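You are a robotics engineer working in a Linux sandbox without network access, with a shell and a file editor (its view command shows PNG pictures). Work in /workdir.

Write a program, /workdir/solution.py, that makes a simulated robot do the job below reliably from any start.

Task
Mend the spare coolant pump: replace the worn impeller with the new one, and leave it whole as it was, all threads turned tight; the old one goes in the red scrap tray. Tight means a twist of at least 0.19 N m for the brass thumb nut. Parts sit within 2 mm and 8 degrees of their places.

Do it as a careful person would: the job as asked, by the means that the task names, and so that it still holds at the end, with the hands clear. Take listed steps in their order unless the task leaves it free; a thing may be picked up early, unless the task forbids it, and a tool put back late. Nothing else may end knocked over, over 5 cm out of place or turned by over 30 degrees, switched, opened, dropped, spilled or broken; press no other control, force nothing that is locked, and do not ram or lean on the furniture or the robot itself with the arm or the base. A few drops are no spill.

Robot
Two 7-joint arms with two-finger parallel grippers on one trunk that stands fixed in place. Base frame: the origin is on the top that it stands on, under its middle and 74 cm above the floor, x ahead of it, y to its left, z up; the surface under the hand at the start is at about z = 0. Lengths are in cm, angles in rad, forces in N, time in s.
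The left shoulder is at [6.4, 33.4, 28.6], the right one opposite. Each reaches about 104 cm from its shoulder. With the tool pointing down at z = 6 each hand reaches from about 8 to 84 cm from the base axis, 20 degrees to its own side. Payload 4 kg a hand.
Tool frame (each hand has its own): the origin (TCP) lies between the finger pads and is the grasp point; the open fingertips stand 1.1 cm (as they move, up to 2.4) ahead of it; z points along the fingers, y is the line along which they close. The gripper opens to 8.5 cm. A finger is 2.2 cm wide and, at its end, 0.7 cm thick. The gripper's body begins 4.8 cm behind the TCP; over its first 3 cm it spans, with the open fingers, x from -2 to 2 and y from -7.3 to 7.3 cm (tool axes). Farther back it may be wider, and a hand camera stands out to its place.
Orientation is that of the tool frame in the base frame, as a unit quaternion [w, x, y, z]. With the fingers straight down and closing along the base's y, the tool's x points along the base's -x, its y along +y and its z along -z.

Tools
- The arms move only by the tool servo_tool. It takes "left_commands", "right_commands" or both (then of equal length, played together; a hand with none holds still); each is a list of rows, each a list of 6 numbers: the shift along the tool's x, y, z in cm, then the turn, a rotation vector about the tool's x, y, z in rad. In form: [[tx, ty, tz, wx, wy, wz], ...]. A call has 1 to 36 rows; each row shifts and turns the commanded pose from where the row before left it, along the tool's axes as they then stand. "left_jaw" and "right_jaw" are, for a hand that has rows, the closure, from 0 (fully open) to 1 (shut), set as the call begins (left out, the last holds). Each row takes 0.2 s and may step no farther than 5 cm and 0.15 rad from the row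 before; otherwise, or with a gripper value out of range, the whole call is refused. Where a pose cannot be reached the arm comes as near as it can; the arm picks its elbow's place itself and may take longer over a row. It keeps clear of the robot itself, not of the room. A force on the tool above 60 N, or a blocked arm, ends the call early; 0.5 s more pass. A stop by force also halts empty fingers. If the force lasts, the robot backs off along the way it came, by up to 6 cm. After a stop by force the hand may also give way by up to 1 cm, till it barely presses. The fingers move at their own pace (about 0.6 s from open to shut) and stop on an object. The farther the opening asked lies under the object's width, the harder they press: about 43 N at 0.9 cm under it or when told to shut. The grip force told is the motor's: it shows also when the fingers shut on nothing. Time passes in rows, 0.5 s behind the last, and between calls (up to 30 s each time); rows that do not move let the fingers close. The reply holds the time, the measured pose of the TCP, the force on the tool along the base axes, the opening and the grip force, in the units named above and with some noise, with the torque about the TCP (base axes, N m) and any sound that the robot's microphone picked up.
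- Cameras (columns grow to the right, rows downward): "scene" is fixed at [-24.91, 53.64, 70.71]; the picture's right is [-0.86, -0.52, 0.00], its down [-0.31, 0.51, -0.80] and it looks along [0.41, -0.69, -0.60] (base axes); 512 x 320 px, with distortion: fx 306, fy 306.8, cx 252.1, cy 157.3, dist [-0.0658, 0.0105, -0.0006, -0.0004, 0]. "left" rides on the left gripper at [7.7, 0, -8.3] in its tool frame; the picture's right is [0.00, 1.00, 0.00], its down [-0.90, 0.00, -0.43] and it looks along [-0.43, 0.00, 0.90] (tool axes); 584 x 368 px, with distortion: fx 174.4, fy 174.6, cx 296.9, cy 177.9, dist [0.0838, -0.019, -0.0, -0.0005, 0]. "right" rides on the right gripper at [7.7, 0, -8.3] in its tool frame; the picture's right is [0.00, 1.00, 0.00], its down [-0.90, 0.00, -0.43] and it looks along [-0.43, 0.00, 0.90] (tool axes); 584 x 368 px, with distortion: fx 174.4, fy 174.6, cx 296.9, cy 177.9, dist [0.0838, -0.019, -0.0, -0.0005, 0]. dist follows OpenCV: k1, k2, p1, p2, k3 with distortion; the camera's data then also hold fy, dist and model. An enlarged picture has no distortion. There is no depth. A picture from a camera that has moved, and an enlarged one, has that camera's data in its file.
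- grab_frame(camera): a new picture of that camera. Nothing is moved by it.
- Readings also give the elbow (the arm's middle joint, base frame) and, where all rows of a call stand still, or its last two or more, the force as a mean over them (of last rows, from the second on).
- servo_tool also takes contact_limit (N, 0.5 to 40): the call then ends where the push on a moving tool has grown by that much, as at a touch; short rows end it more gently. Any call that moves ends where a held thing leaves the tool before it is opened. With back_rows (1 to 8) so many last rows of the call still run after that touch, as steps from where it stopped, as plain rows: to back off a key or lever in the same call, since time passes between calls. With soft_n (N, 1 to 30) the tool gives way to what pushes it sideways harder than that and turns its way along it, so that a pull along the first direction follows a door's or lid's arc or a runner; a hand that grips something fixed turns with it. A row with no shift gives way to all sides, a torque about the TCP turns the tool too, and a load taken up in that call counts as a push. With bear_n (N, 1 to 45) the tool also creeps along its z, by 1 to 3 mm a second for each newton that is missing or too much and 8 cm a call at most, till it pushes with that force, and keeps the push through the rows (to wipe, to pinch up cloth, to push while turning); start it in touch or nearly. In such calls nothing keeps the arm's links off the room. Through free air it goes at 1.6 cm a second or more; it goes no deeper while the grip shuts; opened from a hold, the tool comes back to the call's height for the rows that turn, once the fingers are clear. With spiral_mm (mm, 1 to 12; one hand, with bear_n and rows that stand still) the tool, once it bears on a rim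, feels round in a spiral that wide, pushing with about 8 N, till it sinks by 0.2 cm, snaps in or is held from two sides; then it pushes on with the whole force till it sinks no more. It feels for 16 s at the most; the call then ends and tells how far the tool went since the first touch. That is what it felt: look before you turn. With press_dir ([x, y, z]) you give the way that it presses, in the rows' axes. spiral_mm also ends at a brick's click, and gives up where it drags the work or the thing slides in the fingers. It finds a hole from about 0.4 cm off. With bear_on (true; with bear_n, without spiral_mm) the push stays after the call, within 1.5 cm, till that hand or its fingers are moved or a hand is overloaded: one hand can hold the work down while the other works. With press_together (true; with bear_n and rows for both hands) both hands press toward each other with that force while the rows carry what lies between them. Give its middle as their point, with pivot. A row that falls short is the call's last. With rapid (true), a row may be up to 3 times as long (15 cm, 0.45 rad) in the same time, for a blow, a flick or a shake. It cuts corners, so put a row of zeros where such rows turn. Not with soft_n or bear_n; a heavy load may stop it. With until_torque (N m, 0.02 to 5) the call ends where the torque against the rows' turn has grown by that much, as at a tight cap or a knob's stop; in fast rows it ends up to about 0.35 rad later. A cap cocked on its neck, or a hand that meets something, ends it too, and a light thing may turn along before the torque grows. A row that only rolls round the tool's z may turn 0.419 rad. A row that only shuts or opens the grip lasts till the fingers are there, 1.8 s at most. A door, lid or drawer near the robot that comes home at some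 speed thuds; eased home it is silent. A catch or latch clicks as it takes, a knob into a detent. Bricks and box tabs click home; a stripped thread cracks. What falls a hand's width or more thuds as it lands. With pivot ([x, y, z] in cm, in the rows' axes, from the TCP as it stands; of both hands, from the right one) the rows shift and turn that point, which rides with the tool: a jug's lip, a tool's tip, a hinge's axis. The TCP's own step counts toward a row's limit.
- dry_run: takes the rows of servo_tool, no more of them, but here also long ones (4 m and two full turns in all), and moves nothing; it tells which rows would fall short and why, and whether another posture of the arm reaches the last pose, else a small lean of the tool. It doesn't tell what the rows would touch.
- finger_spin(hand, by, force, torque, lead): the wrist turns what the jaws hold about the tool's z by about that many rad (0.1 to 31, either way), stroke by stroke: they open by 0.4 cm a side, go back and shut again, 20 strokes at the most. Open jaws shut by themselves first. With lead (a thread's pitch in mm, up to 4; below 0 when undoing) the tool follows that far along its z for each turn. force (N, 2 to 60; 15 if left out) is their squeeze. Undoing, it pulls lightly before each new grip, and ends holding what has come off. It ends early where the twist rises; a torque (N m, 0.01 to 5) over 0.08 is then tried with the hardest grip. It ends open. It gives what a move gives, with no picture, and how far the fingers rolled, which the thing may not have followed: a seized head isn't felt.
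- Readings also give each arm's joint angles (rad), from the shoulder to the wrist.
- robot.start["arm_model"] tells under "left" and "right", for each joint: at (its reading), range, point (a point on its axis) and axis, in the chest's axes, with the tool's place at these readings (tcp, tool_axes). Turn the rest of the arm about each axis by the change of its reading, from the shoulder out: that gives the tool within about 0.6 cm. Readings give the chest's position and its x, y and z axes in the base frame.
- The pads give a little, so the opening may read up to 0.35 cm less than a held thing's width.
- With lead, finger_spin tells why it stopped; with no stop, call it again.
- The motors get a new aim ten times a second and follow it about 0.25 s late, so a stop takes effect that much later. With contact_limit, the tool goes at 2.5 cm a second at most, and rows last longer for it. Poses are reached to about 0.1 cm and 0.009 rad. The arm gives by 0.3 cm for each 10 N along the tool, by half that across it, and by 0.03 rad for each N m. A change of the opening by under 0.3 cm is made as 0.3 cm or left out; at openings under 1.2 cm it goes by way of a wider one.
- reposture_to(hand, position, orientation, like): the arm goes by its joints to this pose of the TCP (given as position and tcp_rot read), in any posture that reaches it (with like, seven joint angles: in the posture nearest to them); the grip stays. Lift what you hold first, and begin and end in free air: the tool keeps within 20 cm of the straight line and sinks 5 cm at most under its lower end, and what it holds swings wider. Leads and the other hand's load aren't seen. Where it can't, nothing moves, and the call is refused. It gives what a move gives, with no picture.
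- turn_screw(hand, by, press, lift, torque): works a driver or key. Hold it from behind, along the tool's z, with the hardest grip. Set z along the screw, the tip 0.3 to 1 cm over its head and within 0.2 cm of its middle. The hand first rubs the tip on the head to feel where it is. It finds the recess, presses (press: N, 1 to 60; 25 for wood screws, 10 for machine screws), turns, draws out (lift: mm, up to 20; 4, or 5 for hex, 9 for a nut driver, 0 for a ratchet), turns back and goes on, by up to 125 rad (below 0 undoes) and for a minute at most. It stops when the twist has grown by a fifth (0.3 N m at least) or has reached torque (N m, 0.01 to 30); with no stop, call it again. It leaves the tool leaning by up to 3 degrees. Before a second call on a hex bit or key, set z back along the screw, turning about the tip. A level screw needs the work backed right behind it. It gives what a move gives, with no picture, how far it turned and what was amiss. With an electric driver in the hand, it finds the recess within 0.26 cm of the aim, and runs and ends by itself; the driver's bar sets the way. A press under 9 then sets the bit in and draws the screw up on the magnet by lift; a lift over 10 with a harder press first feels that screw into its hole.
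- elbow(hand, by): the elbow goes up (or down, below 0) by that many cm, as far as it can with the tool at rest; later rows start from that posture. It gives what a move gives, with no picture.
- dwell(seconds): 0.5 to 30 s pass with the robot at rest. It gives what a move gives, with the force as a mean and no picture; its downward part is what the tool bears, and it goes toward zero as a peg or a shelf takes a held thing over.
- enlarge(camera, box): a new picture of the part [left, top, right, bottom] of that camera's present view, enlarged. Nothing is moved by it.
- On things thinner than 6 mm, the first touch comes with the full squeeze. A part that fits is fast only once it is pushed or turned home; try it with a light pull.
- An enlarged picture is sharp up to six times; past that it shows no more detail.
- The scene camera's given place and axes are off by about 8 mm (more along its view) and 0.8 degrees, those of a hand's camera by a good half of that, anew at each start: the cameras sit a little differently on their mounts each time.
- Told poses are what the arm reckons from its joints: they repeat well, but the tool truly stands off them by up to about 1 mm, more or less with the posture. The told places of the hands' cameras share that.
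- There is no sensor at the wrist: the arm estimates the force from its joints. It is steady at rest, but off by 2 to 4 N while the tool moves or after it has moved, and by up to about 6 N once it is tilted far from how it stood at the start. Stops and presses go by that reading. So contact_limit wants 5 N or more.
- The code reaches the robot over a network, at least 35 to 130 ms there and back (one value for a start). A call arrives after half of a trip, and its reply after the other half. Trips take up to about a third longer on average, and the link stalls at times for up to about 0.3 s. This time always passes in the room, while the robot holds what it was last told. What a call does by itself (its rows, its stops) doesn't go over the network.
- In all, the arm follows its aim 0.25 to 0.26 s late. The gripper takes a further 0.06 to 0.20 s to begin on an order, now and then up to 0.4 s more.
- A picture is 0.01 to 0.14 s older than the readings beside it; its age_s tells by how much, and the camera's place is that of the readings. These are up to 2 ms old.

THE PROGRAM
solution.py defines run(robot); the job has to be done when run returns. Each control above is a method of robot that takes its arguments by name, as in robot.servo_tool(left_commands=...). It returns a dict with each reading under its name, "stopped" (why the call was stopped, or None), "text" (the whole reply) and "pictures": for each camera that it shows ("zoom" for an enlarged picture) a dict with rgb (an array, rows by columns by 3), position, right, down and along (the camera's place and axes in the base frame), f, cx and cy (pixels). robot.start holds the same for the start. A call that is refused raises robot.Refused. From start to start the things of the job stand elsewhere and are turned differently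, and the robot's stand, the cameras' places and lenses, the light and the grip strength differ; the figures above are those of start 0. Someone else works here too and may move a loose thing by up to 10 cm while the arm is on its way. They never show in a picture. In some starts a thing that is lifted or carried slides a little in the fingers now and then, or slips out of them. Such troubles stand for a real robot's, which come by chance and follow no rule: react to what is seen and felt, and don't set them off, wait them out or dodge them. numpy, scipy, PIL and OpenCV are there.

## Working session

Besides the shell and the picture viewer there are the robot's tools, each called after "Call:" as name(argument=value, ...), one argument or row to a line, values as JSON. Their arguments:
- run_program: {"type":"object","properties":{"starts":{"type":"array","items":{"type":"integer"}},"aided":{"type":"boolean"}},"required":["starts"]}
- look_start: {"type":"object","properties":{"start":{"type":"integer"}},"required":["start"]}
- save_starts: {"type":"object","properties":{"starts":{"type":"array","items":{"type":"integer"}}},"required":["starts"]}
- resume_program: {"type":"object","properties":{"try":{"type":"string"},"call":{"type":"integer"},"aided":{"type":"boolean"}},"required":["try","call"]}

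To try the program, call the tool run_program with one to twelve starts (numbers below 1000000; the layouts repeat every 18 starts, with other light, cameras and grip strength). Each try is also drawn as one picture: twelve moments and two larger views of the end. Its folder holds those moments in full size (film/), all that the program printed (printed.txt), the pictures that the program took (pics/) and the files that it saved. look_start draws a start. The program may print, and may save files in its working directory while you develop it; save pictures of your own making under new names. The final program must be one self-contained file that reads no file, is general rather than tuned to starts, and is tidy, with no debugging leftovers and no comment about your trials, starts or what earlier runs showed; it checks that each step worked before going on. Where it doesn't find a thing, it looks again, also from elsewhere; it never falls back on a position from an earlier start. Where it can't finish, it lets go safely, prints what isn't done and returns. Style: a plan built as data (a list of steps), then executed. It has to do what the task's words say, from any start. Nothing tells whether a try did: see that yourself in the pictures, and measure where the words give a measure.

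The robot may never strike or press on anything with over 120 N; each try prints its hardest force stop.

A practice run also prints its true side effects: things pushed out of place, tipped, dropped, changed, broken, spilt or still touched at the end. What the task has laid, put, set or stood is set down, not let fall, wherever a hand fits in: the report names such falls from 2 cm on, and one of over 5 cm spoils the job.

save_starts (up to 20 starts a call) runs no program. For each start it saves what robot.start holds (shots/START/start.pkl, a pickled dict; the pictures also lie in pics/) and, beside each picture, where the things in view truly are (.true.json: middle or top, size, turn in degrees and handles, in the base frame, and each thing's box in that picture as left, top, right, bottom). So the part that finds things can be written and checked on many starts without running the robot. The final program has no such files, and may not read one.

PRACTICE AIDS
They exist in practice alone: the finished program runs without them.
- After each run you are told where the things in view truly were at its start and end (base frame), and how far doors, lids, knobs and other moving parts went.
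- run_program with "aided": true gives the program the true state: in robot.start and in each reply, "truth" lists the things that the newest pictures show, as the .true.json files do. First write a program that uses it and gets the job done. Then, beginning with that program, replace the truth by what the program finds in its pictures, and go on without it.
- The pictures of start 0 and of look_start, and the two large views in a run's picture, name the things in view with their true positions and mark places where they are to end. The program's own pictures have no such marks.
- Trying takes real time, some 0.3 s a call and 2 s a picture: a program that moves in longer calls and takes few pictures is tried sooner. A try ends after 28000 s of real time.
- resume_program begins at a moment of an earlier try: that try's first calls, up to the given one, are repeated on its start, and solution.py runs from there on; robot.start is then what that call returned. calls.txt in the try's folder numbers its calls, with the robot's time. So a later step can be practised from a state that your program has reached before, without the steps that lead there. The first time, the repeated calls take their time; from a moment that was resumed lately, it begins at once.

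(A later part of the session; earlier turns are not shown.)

View /tmp/m.png

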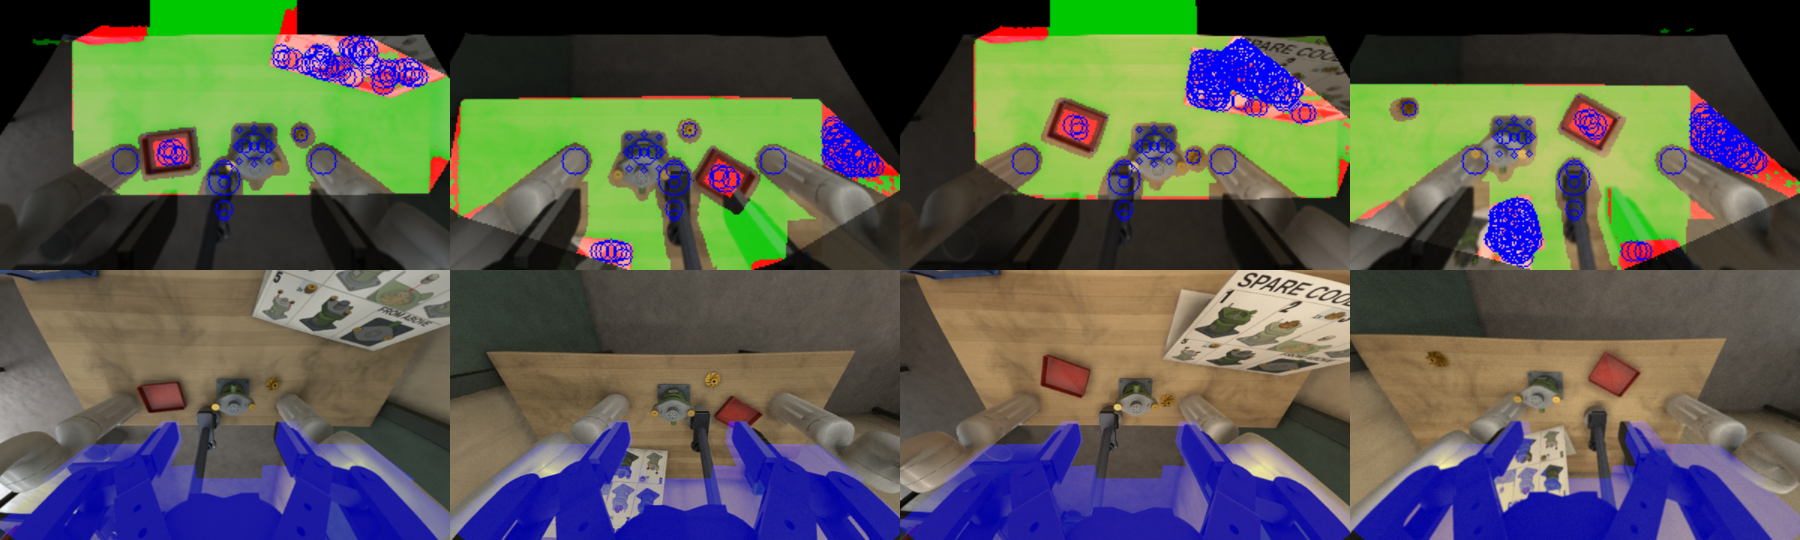

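```bash
cd /workdir && ls . src dev runs && cat src/a_head.py src/b_parts.py
```

```text
.:
dev
pics
runs
shots
solution.py
src
start0

dev:
cam.py
e1.py
e2.py
e3.py
e4.py
e5.py
e6.py
e7.py
e8.py
lib0.py
mont.py
ov.py
shape.py
t_cal.py

runs:
002_start1
003_start3
004_start0
005_start0
006_start0
007_start12
008_start12
010_start30
011_start0
011_start8
012_start0
013_start0
014_start0
015_start0
015_start1
015_start12
015_start3
015_start7
015_start9

src:
a_head.py
b_parts.py
c_vision.py
d_arm.py
e_bench.py
"""Replace the impeller of the spare coolant pump.

One arm does the work while the other stands clear. Its hand camera is calibrated on the pump,
and every part is located by fitting a model of its edges to enlarged pictures: before it is
gripped, in the fingers, and after it is let go. Lengths are in cm, angles in rad, forces in N.
"""
import re
from contextlib import suppress
from dataclasses import dataclass
from typing import Callable

import cv2
import numpy as np
from scipy.optimize import least_squares
from scipy.spatial.transform import Rotation

UP = np.array([0.0, 0.0, 1.0])
DEG = np.pi / 180


class Trouble(Exception):
    """A step did not work."""


# ---------------------------------------------------------------------------------- geometry

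def turn(vector):
    return Rotation.from_rotvec(vector).as_matrix()


def turn_vector(matrix):
    return Rotation.from_matrix(matrix).as_rotvec()


def wrap(angle, period=2 * np.pi):
    return (angle + period / 2) % period - period / 2


def bearing(vector):
    return np.arctan2(vector[1], vector[0])


def heading(angle):
    return np.stack([np.cos(angle), np.sin(angle), np.zeros_like(angle)], -1)


def length(vectors):
    return np.linalg.norm(vectors, axis=-1)


class Pose:
    """A place p and axes R in the base frame."""

    def __init__(self, p, R=np.eye(3)):
        self.p, self.R = np.array(p, float), np.array(R, float)

    def __call__(self, points):
        return np.asarray(points, float) @ self.R.T + self.p

    def __mul__(self, other):
        return Pose(self(other.p), self.R @ other.R)

    def inverse(self):
        return Pose(-self.R.T @ self.p, self.R.T)

    def shifted(self, shift):
        return Pose(self.p + shift, self.R)

    def at_height(self, z):
        return Pose([self.p[0], self.p[1], z], self.R)

    def swung(self, angle, about=None):
        """This pose turned about the vertical through a point, by default its own place."""
        about = self.p if about is None else about
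        spin = turn(angle * UP)
        return Pose(about + spin @ (self.p - about), spin @ self.R)

    @property
    def yaw(self):
        return bearing(self.R[:, 0])

    @property
    def tilt(self):
        return np.arccos(np.clip(self.R[2, 2], -1, 1))


def upright(p, yaw=0.0):
    return Pose(p, turn(yaw * UP))


def tool_axes(yaw, lean=0.0):
    """Fingers down, camera toward yaw; lean moves the wrist toward the camera's side."""
    return turn(yaw * UP) @ turn([0, lean, 0]) @ np.diag([1.0, -1.0, -1.0])


# ------------------------------------------------------------------------------------- parts
# An edge model lists points and tangents, in the part's frame, of the edges seen from an eye.
# A part's origin is the middle of its underside; the pump's x axis runs through its studs.

STUD_OFFSET, STUD_TOP, PIN_TOP = 5.8, 13.4, 12.8
IMPELLER_SEAT, COVER_SEAT, NUT_SEAT, CAP_SEAT = 9.3, 10.9, 11.72, 11.9
PITCH, THREAD_TURNS = 0.1, 6.0
TRAY_HALF, TRAY_FLOOR, TRAY_RIM = np.array([7.5, 6.0, 0.0]), 0.4, 3.0


def ring(radius, z, count, x=0.0, y=0.0, near=None, far=None):
    """A level circle, or its arc that is near to or far from an eye."""
    out = heading((np.arange(count) + 0.5) * 2 * np.pi / count)
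    for eye, sign, least in ((near, 1, 0.3), (far, -1, -0.3)):
        if eye is not None:
            out = out[sign * out @ heading(bearing(eye - [x, y, 0])) > least]
    return np.hstack([radius * out + [x, y, z], np.cross(UP, out)])


def square(half, z, count):
    sides = []
    for out in heading(np.arange(4) * np.pi / 2):
        along = np.cross(UP, out)
        sides += [np.r_[half * (out + t * along) + z * UP, along]
                  for t in np.linspace(-0.8, 0.8, count)]
    return np.array(sides)


def flange_outline(z):
    """The rounded rhomb that the cover and the pump's top share."""
    slant = np.arccos((4.2 - 1.3) / STUD_OFFSET)
    out = heading(np.r_[np.linspace(0.1, slant, 5), [slant] * 6, np.linspace(slant, 1.5, 4)])
    blend = np.r_[[0.0] * 5, np.linspace(0.15, 0.85, 6), [1.0] * 4][:, None]
    quarter = np.hstack([(1 - blend) * [STUD_OFFSET, 0, 0] + (1.3 + 2.9 * blend) * out + z * UP,
                         np.cross(UP, out)])
    return np.vstack([quarter * [a, b, 1, a, b, 1] for a in (-1, 1) for b in (-1, 1)])


def placed(edges, eye, x, z):
    return edges(eye - [x, 0, z]) + [x, 0, z, 0, 0, 0]


def nut_edges(eye):
    return np.vstack([ring(1.17, 1.49, 64, far=eye), ring(1.18, 0.41, 64, near=eye),
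                      ring(0.32, 1.46, 20)])


def cap_edges(eye):
    return np.vstack([ring(0.6, 1.4, 24), ring(0.8, 1.2, 36), ring(0.8, 0.0, 60, near=eye)])


def strainer_edges(eye):
    middles = np.vstack([1.3 * heading(np.arange(12) * np.pi / 6),
                         0.6 * heading(np.arange(4) * np.pi / 2)])
    return np.vstack([ring(0.2, 3.6, 8, x, y) for x, y, _ in middles])


def cover_edges(eye):
    holes = [ring(0.32, 0.72, 14, x) for x in (-STUD_OFFSET, STUD_OFFSET)]
    return np.vstack([strainer_edges(eye), flange_outline(0.77)] + holes)


def impeller_edges(eye):
    return np.vstack([ring(1.06, 2.6, 40), square(0.57, 2.6, 5), square(0.465, 2.5, 9),
                      ring(2.8, 0.05, 72, near=eye)])


def closed_pump_edges(eye):
    nuts = [placed(nut_edges, eye, x, NUT_SEAT)[:-20] for x in (-STUD_OFFSET, STUD_OFFSET)]
    return np.vstack([placed(strainer_edges, eye, 0, COVER_SEAT)] + nuts)


def tray_edges(eye):
    return square(TRAY_HALF, TRAY_RIM, 20)


@dataclass(eq=False)
class Part:
    name: str
    edges: Callable
    width: float          # where it is gripped
    hold: float           # height of the fingertips above its underside
    height: float
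    discs: tuple          # (x, radius) of circles that cover its footprint
    period: float         # the turn after which it looks the same; 0 if it is round
    seat_x: float
    seat_z: float
    entry: float          # height of its underside where it meets the pin or the studs
    colour: str
    pose: Pose = None

    @property
    def radius(self):
        return max(abs(x) + r for x, r in self.discs)

    @property
    def opening(self):
        return self.width + 1.3


def pump_parts():
    def nut(name, x):
        return Part(name, nut_edges, 2.4, 0.4, 1.5, ((0, 1.2),), 0, x, NUT_SEAT, STUD_TOP, "brass")

    def impeller(name, colour):
        return Part(name, impeller_edges, 2.2, 1.72, 2.6, ((0, 2.8),), np.pi / 2,
                    0, IMPELLER_SEAT, PIN_TOP, colour)

    rhomb = ((-5.8, 1.4), (-3.5, 2.6), (0, 4.2), (3.5, 2.6), (5.8, 1.4))
    parts = [nut("near nut", -STUD_OFFSET), nut("far nut", STUD_OFFSET),
             Part("cover", cover_edges, 3.8, 1.2, 3.6, rhomb, np.pi, 0, COVER_SEAT, STUD_TOP, "grey"),
             Part("cap", cap_edges, 1.6, 0.35, 1.4, ((0, 0.8),), 0, 0, CAP_SEAT, PIN_TOP, "grey"),
             impeller("worn impeller", "brown"), impeller("new impeller", "brass")]
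    return {part.name: part for part in parts}
```

```bash
cd /workdir && cat src/c_vision.py src/e_bench.py
```

```text
# ------------------------------------------------------------------------------------ vision

class View:
    """A hand camera's picture, with the correction of the camera's mount applied."""

    def __init__(self, picture, mount, tool=None, gap=None):
        self.rgb = np.asarray(picture["rgb"])
        self.told = Pose(picture["position"],
                         np.column_stack([picture[k] for k in ("right", "down", "along")]))
        self.focal = np.array([picture["f"], picture.get("fy", picture["f"])])
        self.middle = np.array([picture["cx"], picture["cy"]])
        self.dist = picture.get("dist")
        self.size = np.array(self.rgb.shape[1::-1])
        self.remount(mount)
        self.open = np.ones(self.rgb.shape[:2], np.uint8)
        if tool is not None:
            for corners in finger_boxes(gap):
                outline = cv2.convexHull(np.int32(self.project(tool(corners))))
                cv2.fillConvexPoly(self.open, outline, 0)
        sharp, soft = (cv2.GaussianBlur(np.float32(self.rgb), (0, 0), s) for s in (0.9, 4.0))
        opponents = np.float32([[0.33, 1, 0.5], [0.33, -1, 0.5], [0.33, 0, -1]])
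        self.slopes = [cv2.Sobel(sharp, -1, *d, scale=0.125) / (soft + 20) @ opponents
                       for d in ((1, 0), (0, 1))]

    def remount(self, mount):
        self.camera = self.told * Pose(mount[:3], turn(mount[3:]))

    def project(self, points):
        local = (np.asarray(points, float) - self.camera.p) @ self.camera.R
        flat = local[..., :2] / np.maximum(local[..., 2:], 0.05)
        if self.dist is not None:
            r2 = np.minimum((flat ** 2).sum(-1, keepdims=True), 4.5)
            flat = flat * (1 + self.dist[0] * r2 + self.dist[1] * r2 ** 2)
        return flat * self.focal + self.middle

    def pixels_per_cm(self, point):
        return self.focal[0] / max((point - self.camera.p) @ self.camera.R[:, 2], 1.0)

    @staticmethod
    def sample(image, pixels):
        grid = np.float32(pixels).reshape(-1, pixels.shape[-2], 2)
        values = cv2.remap(image, grid, None, cv2.INTER_LINEAR)
        return values.reshape(pixels.shape[:-1] + image.shape[2:])

    def shows(self, pixels):
        return self.sample(np.float32(self.open), pixels) > 0.99

    def trace(self, edges, pose):
        """A model's edge points in view, with their pixels and their normals in the picture."""
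        model = edges(pose.inverse()(self.camera.p))
        pixels = self.project(pose(model[:, :3]))
        along = self.project(pose(model[:, :3] + 0.01 * model[:, 3:])) - pixels
        normals = along[:, ::-1] * [1, -1] / (length(along)[:, None] + 1e-9)
        return model[:, :3], pixels, normals

    def contrast(self, pixels, normals):
        """How strong an edge with these normals is at these pixels."""
        du, dv = (self.sample(slope, pixels) for slope in self.slopes)
        nu, nv = normals[..., :1], normals[..., 1:]
        return np.maximum(length(du * nu + dv * nv) - 0.7 * length(du * nv - dv * nu), 0)

    def search(self, edges, guesses, reach, step, keep=3):
        """The poses that match best among all level shifts of the guesses."""
        blur = int(self.pixels_per_cm(guesses[0].p) * step / 2 + 0.5) * 2 + 1
        du, dv = self.slopes
        maps = []
        for nu, nv, _ in heading(np.arange(12) * np.pi / 12).astype(np.float32):
            strength = length(du * nu + dv * nv) - 1.5 * length(du * nv - dv * nu)
            strength = np.tanh(np.maximum(strength, 0) / 0.02) * self.open
            maps.append(np.pad(cv2.dilate(strength, np.ones((blur, blur), np.uint8)), 1))
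        maps = np.array(maps)
        ticks = np.arange(-reach, reach + step / 2, step)
        shifts = np.stack(np.meshgrid(ticks, ticks, 0.0), -1).reshape(-1, 3)
        found = []
        for guess in guesses:
            points, _, normals = self.trace(edges, guess)
            bins = np.round(bearing(normals.T) * 12 / np.pi).astype(int) % 12
            pixels = self.project(guess(points) + shifts[:, None])
            pixels = np.clip(np.round(pixels) + 1, 0, self.size + 1).astype(int)
            scores = maps[bins, pixels[..., 1], pixels[..., 0]].mean(1)
            for _ in range(keep):
                best = scores.argmax()
                found.append((scores[best], guess.shifted(shifts[best])))
                scores[length(shifts - shifts[best]) < 2.5 * step] = 0
        return [pose for _, pose in sorted(found, key=lambda f: -f[0])[:keep]]

    def match(self, edges, pose, span):
        """For each edge point in view, the picture's edge within span pixels and its weight."""
        points, pixels, normals = self.trace(edges, pose)
        seen = self.shows(pixels)
        seen[0] |= not seen.any()
        points, pixels, normals = points[seen], pixels[seen], normals[seen]
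        offsets = np.arange(-span - 0.5, span + 0.6, 0.5)
        profile = self.contrast(pixels[:, None] + offsets[:, None] * normals[:, None],
                                normals[:, None])
        before, here, after = profile[:, :-2], profile[:, 1:-1], profile[:, 2:]
        merit = np.tanh(here / 0.03) * (here >= before) * (here > after)
        rows = np.arange(len(points))
        best = rows, (merit * np.exp(-0.5 * (offsets[1:-1] / span) ** 2)).argmax(1)
        bend = np.minimum(before[best] - 2 * here[best] + after[best], -1e-6)
        offset = offsets[1:-1][best[1]] + np.clip((before[best] - after[best]) / (4 * bend), -1, 1)
        weight = np.clip((here[best] - 0.004) / 0.01, 0, 1) * (merit[best] > 0)
        return points, pixels + offset[:, None] * normals, normals, weight, seen.mean()

    def fit(self, edges, guess, slack):
        """Refine a pose; slack is how far it may be off, along and about its own axes.

        Returns the pose and the share of the model's edges that the picture confirms.
        """
        slack = np.array(slack, float)

        def posed(x):
            return guess * Pose(x[:3] * slack[:3], turn(x[3:] * slack[3:]))

        def misfit(x):
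            return ((self.project(posed(x)(points)) - pixels) * normals).sum(1)

        x = np.zeros(6)
        wide = max(3.0, 0.1 * self.pixels_per_cm(guess.p))
        for span in np.geomspace(wide, 2.0, 7):
            points, pixels, normals, weight, share = self.match(edges, posed(x), span)
            error = misfit(x)
            slope = np.column_stack([(misfit(x + 0.01 * e) - error) / 0.01 for e in np.eye(6)])
            change = np.zeros(6)
            for _ in range(4):
                trust = weight / (1 + ((error + slope @ change) / (0.35 * span)) ** 2)
                change = -np.linalg.solve(slope.T * trust @ slope + 2 * np.eye(6),
                                          slope.T * trust @ error + 2 * x)
            x = x + change
        support = (weight * (np.abs(misfit(x)) < max(1.0, 0.3 * wide))).mean()
        return posed(x), support * min(1.0, share / 0.55)

    def locate(self, edges, guesses, reach, slack):
        step = max(0.08, reach / 22)
        fits = [self.fit(edges, pose, slack) for pose in self.search(edges, guesses, reach, step)]
        return max(fits, key=lambda f: f[1])

    def chroma(self):
        tone = np.log(cv2.GaussianBlur(np.float32(self.rgb), (0, 0), 0.9) + 4)
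        return tone[..., :2] - tone[..., 1:]

    def colours(self, wood):
        """Masks of the colours that matter, judged against the bench's wood."""
        red, yellow = np.moveaxis(self.chroma() - wood, -1, 0)
        masks = {"wood": (np.abs(red) < 0.07) & (yellow > -0.1) & (yellow < 0.13),
                 "brass": (yellow > 0.2) & (red > -0.12) & (red < 0.4),
                 "red": (red > 0.33) & (yellow < 0.2),
                 "green": (red < -0.19) & (yellow > -0.1),
                 "grey": (yellow < -0.1) & (red < 0),
                 "brown": (red > 0.06) & (red < 0.33) & (yellow < 0.05)}
        return {name: mask & (self.open > 0) for name, mask in masks.items()}

    def on_level(self, pixels, z):
        """Where the rays through these pixels meet the height z."""
        bent = flat = (np.asarray(pixels, float) - self.middle) / self.focal
        for _ in range(0 if self.dist is None else 8):
            r2 = (flat ** 2).sum(-1, keepdims=True)
            flat = bent / (1 + self.dist[0] * r2 + self.dist[1] * r2 ** 2)
        rays = flat @ self.camera.R[:, :2].T + self.camera.R[:, 2]
        return self.camera.p + rays * (z - self.camera.p[2]) / np.minimum(rays[..., 2:], -0.05)

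    def blobs(self, mask, z):
        """Middle (at the height z) and area in square cm of each patch of a mask."""
        _, _, stats, middles = cv2.connectedComponentsWithStats(np.uint8(mask))
        places = self.on_level(middles[1:], z)
        return [(place, count / self.pixels_per_cm(place) ** 2)
                for place, count in zip(places, stats[1:, cv2.CC_STAT_AREA])]


# ------------------------------------------------------------------------------------- bench
# A solid is an upright prism round a level line: its two ends, a radius and the top's height.

def solid(start, end, radius, top):
    return [start[0], start[1], end[0], end[1], radius, top]


def fence(pose, half, radius, top):
    corners = pose(np.multiply([[1, 1, 0], [-1, 1, 0], [-1, -1, 0], [1, -1, 0]], half))
    return [solid(a, b, radius, top) for a, b in zip(corners, np.roll(corners, 1, 0))]


def pump_solids(pump):
    shapes = (((STUD_OFFSET, 0, 0), 1.4, 13.9), ((3.5, 0, 0), 2.6, 11.7), ((0, 0, 0), 4.5, 11.7),
              ((0, 0, 0), 1.9, 14.5), ((0, 6, 0), 1.1, 10.7))
    return ([solid(pump(end), pump(np.negative(end)), radius, top) for end, radius, top in shapes]
            + fence(pump, [5.2, 5.2, 0], 1.3, 1.4))


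def part_solids(part, pose):
    top = pose.p[2] + part.height
    return [solid(pose([x, 0, 0]), pose([x, 0, 0]), radius, top) for x, radius in part.discs]


def robot_solids(arms):
    mast = [solid((-1, 0), (-12, 0), 2.2, 70), solid((-10, 0), (3.5, 0), 3.2, 12.5),
            solid((0, 0), (0, 0), 5.5, 8)]
    return mast + [solid(arm.shoulder, arm.shoulder, 4.8, 45) for arm in arms]


def level_distances(points, solids):
    solids = np.asarray(solids, float)
    line = solids[:, 2:4] - solids[:, :2]
    offset = points[..., None, :2] - solids[:, :2]
    share = np.clip((offset * line).sum(-1) / ((line ** 2).sum(-1) + 1e-9), 0, 1)
    return length(offset - share[..., None] * line) - solids[:, 4]


def clearance(spheres, solids):
    """The least distance between any of the spheres and any of the solids."""
    if not solids:
        return np.inf
    aside = level_distances(spheres, solids)
    above = spheres[:, 2:3] - np.asarray(solids)[:, 5]
    distance = (np.hypot(np.maximum(aside, 0), np.maximum(above, 0))
                + np.minimum(np.maximum(aside, above), 0))
    return (distance - spheres[:, 3:]).min()


class BenchMap:
    """Which cells of the bench top were last seen as bare wood."""
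    CELL = 0.5

    def __init__(self):
        self.cells = np.stack(np.meshgrid(np.arange(-30, 60, self.CELL), np.arange(-75, 75, self.CELL),
                                          0.0, indexing="ij"), -1)[:, :, 0]
        self.bare = np.zeros(self.cells.shape[:2], bool)
        self.covered = np.zeros_like(self.bare)
        self.top = np.zeros_like(self.bare)
        self.wood = None

    def index(self, points):
        steps = np.round((points[..., :2] - self.cells[0, 0, :2]) / self.CELL).astype(int)
        return tuple(np.moveaxis(np.clip(steps, 0, np.array(self.bare.shape) - 1), -1, 0))

    def depth(self, mask):
        """How far each cell lies inside a mask."""
        return cv2.distanceTransform(np.pad(np.uint8(mask), 1), cv2.DIST_L2, 5)[1:-1, 1:-1] * self.CELL

    def update(self, view, solids, load=None):
        """Take in a wide picture, leaving out what known solids or the hand's load hide."""
        in_sight = cv2.erode(view.open, np.ones((9, 9), np.uint8))
        rim = heading(np.arange(12) * np.pi / 6)
        hulls = [] if load is None else [load]
        for ax, ay, bx, by, radius, top in solids:
            ends = box([0], [0], np.linspace(0, min(top, view.camera.p[2] - 3), 5))
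            ends = np.vstack([ends + [ax, ay, 0], ends + [bx, by, 0]])
            hulls.append((ends[:, None] + (radius + 0.7) * rim).reshape(-1, 3))
        for points in hulls:
            cv2.fillConvexPoly(in_sight, cv2.convexHull(np.int32(view.project(points))), 0)
        pixels = view.project(self.cells)
        steep = length(self.cells - view.camera.p) < 2.2 * view.camera.p[2]
        seen = (view.sample(np.float32(in_sight), pixels) > 0.99) & steep
        known = self.bare if self.bare.any() else length(self.cells - [12, 0, 0]) < 18
        if (seen & known).sum() > 200:
            self.wood = np.median(view.sample(view.chroma(), pixels)[seen & known], axis=0)
        wood = cv2.medianBlur(np.uint8(view.colours(self.wood)["wood"]), 3)
        wood = view.sample(np.float32(wood), pixels) > 0.5
        self.bare = np.where(seen, wood, self.bare)
        self.covered = np.where(seen, ~wood, self.covered)
        count, labels = cv2.connectedComponents(np.uint8(self.depth(self.bare) > 1.6))
        wide = np.isin(labels, [k for k in range(1, count) if (labels == k).sum() > 150])
        wide = self.bare & (self.depth(~wide) < 2.2)
        if wide.any():
            outline = cv2.convexHull(cv2.findNonZero(np.uint8(wide | self.top)))
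            self.top = cv2.fillConvexPoly(np.uint8(self.top), outline, 1) > 0

    def strangers(self, known):
        """Solids over large things on the bench that are none of the known ones."""
        inside = self.depth(self.covered & self.top)
        cells, inside = self.cells[::4, ::4], inside[::4, ::4]
        found = (inside > 3) & (inside < 8) & (level_distances(cells, known).min(-1) > 4)
        return [solid(cell, cell, deep, min(27, 5 * deep))
                for cell, deep in zip(cells[found], inside[found])]
```

```bash
cd /workdir && cat src/d_arm.py
```

```text
# -------------------------------------------------------------------------------------- arms

UPPER_ARM, FOREARM, WRIST_TO_TCP, FINGERTIP, FULL_GAP = 42.1, 31.4, 31.0, 2.33, 8.5
REST = [0.0] * 6


def box(xs, ys, zs):
    return np.array([[x, y, z] for x in xs for y in ys for z in zs], float)


def finger_boxes(gap):
    """Corners, in the tool's frame, of boxes round what the camera sees of the gripper."""
    tip, half = FINGERTIP + 0.05 - 1.2 * (gap / FULL_GAP) ** 2.5, gap / 2
    boxes = [box((-2, 2.2), (-4.5, 4.5), (-6, -4.5))]
    for side in ([1, 1, 1], [1, -1, 1]):
        boxes += [box((-1.15, 1.15), (half - 0.03, half + 1.3), (tip - 3.9, tip)) * side,
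                  box((-2, 2), (half - 0.3, half + 3.4), (tip - 5.5, tip - 3.5)) * side,
                  box((-2, 2), (half / 2 - 0.5, 7.4), (-6, tip - 5)) * side]
    return boxes


def hand_spheres(gap):
    """Middles and radii, in the tool's frame, of spheres that fill the hand and its camera."""
    half = gap / 2
    paired = [(0.55, half + 0.4, 1.7, 0.6), (-0.55, half + 0.4, 1.7, 0.6), (0, half + 0.4, 0.3, 1.1),
              (0, half + 1.5, -2.4, 1.7), (0, half / 2 + 3.2, -4.6, 1.6), (0, 5.0, -7, 1.6),
              (0, 2, -7.5, 2.5), (5.5, 2.5, -15, 2.2)]
    single = [(-3.8, 0, -9.3, 2.0), (-3.8, 0, -11.2, 2.0), (8, 0, -9.8, 2.0), (5.5, 0, -15, 2.2),
              (0, 0, -WRIST_TO_TCP, 5.2)] + [(0, 0, -h, 3.9) for h in (12, 16, 20, 24, 28)]
    return np.vstack([paired, np.multiply(paired, [1, -1, 1, 1]), single])


def row_between(start, end):
    step = start.inverse() * end
    return [float(v) for v in np.r_[step.p, turn_vector(step.R)]]


def between(start, end, share):
    return Pose(start.p + share * (end.p - start.p),
                start.R @ turn(share * turn_vector(start.R.T @ end.R)))


class Arm:
    def __init__(self, robot, hand):
        self.robot, self.hand = robot, hand
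        self.model = robot.start["arm_model"][hand]
        self.chest = Pose(robot.start["chest position"], np.transpose(robot.start["chest axes"]))
        self.shoulder = self.chest(self.model["point"][0][:2] + self.model["point"][1][2:])
        self.mount = np.zeros(6)
        self.read(robot.start)
        self.camera_to_tool = View(robot.start["pictures"][hand], self.mount).told.inverse() * self.pose

    def read(self, reply):
        w, x, y, z = reply[f"{self.hand}_tcp_rot"]
        self.pose = Pose(reply[f"{self.hand}_position"], Rotation.from_quat([x, y, z, w]).as_matrix())
        self.gap = reply[f"{self.hand}_finger_gap"]
        self.force = np.array(reply[f"{self.hand}_ft_force"])
        self.twist = reply[f"{self.hand}_ft_torque"][2]
        self.joints = np.array(reply[f"{self.hand}_joint angles"])
        return reply

    def servo(self, rows, gap=None, **options):
        """Play rows; returns why they were stopped, or None."""
        if gap is not None:
            options[f"{self.hand}_jaw"] = float(np.clip(1 - gap / FULL_GAP, 0, 1))
        for first in range(0, len(rows), 36):
            options[f"{self.hand}_commands"] = rows[first:first + 36]
            stopped = self.read(self.robot.servo_tool(**options))["stopped"]
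            if stopped:
                return stopped
        return None

    def rows(self, poses, step=3.5, twist=0.14):
        rows = []
        for start, end in zip(poses, poses[1:]):
            whole = np.array(row_between(start, end))
            count = int(max(length(whole[:3]) / step, length(whole[3:]) / twist)) + 1
            stops = [between(start, end, k / count) for k in range(count + 1)]
            rows += [row_between(a, b) for a, b in zip(stops, stops[1:])]
        return rows

    def move(self, *poses, step=3.5, **options):
        return self.servo(self.rows([self.pose, *poses], step), **options)

    def settle(self, pose, within=0.04):
        for _ in range(4):
            if length(self.pose.p - pose.p) < within:
                break
            self.move(pose, step=1.0)

    def set_gap(self, gap):
        self.servo([REST], gap)

    def can_follow(self, poses):
        """How many of these poses the arm gets to before it would fall short."""
        rows = [row_between(a, b) for a, b in zip([self.pose, *poses], poses)]
        text = self.robot.dry_run(**{f"{self.hand}_commands": rows})["text"]
        short = re.search(r"fall short: rows? (\d+)", text)
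        return int(short.group(1)) - 1 if short else len(poses)

    def roll(self, pose):
        """The tool's yaw, counted so that the last joint never has to pass its stop."""
        outward = bearing(pose([0, 0, -WRIST_TO_TCP]) - self.shoulder)
        return outward, wrap(pose.yaw - outward)

    def spheres(self, pose, gap):
        """Spheres that fill hand and forearm at a pose, or None if it is out of reach."""
        wrist = pose([0, 0, -WRIST_TO_TCP])
        span = length(wrist - self.shoulder)
        outward, roll = self.roll(pose)
        if not 25.5 < span < 71.5 or abs(roll) > 2.35:
            return None
        rise = (np.arcsin((wrist[2] - self.shoulder[2]) / span)
                + np.arccos((UPPER_ARM ** 2 + span ** 2 - FOREARM ** 2) / (2 * UPPER_ARM * span)))
        elbow = self.shoulder + UPPER_ARM * (np.cos(rise) * heading(outward) + np.sin(rise) * UP)
        if (wrist - elbow) @ pose.R[:, 2] < FOREARM * np.cos(1.95):
            return None
        hand = hand_spheres(gap)
        forearm = [np.r_[wrist + share * (elbow - wrist), 4.6] for share in (0.2, 0.4, 0.6, 0.8)]
        return np.vstack([np.column_stack([pose(hand[:, :3]), hand[:, 3]]), forearm])

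    def pose_at(self, joints):
        pose = self.chest
        for axis, point, change in zip(self.model["axis"], self.model["point"],
                                       joints - np.array(self.model["at"])):
            spin = turn(np.array(axis) * change)
            pose = pose * Pose(point - spin @ point, spin)
        return pose * Pose(self.model["tcp"], np.transpose(self.model["tool_axes"]))

    def stand_clear(self, point):
        """Raise the hand, with the shoulder's narrow side to a point and the arm leaning from it."""
        sign, side = self.model["axis"][0][2], np.sign(self.shoulder[1])
        facing = side * np.clip(side * bearing(point - self.shoulder), -1.9, 1.0)
        goal = np.array([sign * facing, -0.25, sign * (facing - 0.2 * side), 0.75, 0, 1.6,
                         self.joints[6]])
        for share in (1.0, 0.5, 1.0, 0.3, 0.5, 1.0):
            if np.abs(goal - self.joints).max() < 0.25:
                break
            joints = self.joints + share * (goal - self.joints)
            pose = self.pose_at(joints)
            x, y, z, w = Rotation.from_matrix(pose.R).as_quat().tolist()
            with suppress(self.robot.Refused):
                self.read(self.robot.reposture_to(hand=self.hand, position=pose.p.tolist(),
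                                                  orientation=[w, x, y, z], like=joints.tolist()))

    def view_of(self, picture):
        told = Pose(picture["position"], np.column_stack([picture[k] for k in ("right", "down", "along")]))
        self.pose = told * self.camera_to_tool
        return View(picture, self.mount, self.pose, self.gap)

    def look_wide(self):
        return self.view_of(self.robot.grab_frame(camera=self.hand)["pictures"][self.hand])

    def look_at(self, points):
        """An enlarged picture that holds these points."""
        lens = View(self.robot.start["pictures"][self.hand], self.mount)
        lens.told = self.pose * self.camera_to_tool.inverse()
        lens.remount(self.mount)
        pixels = lens.project(points)
        half = lens.size / 2 * np.clip((np.ptp(pixels, axis=0) / lens.size).max(), 1 / 6, 0.9)
        middle = np.clip((pixels.min(0) + pixels.max(0)) / 2, half, lens.size - half)
        frame = [int(round(v)) for v in np.r_[middle - half, middle + half]]
        return self.view_of(self.robot.enlarge(camera=self.hand, box=frame)["pictures"]["zoom"])
```

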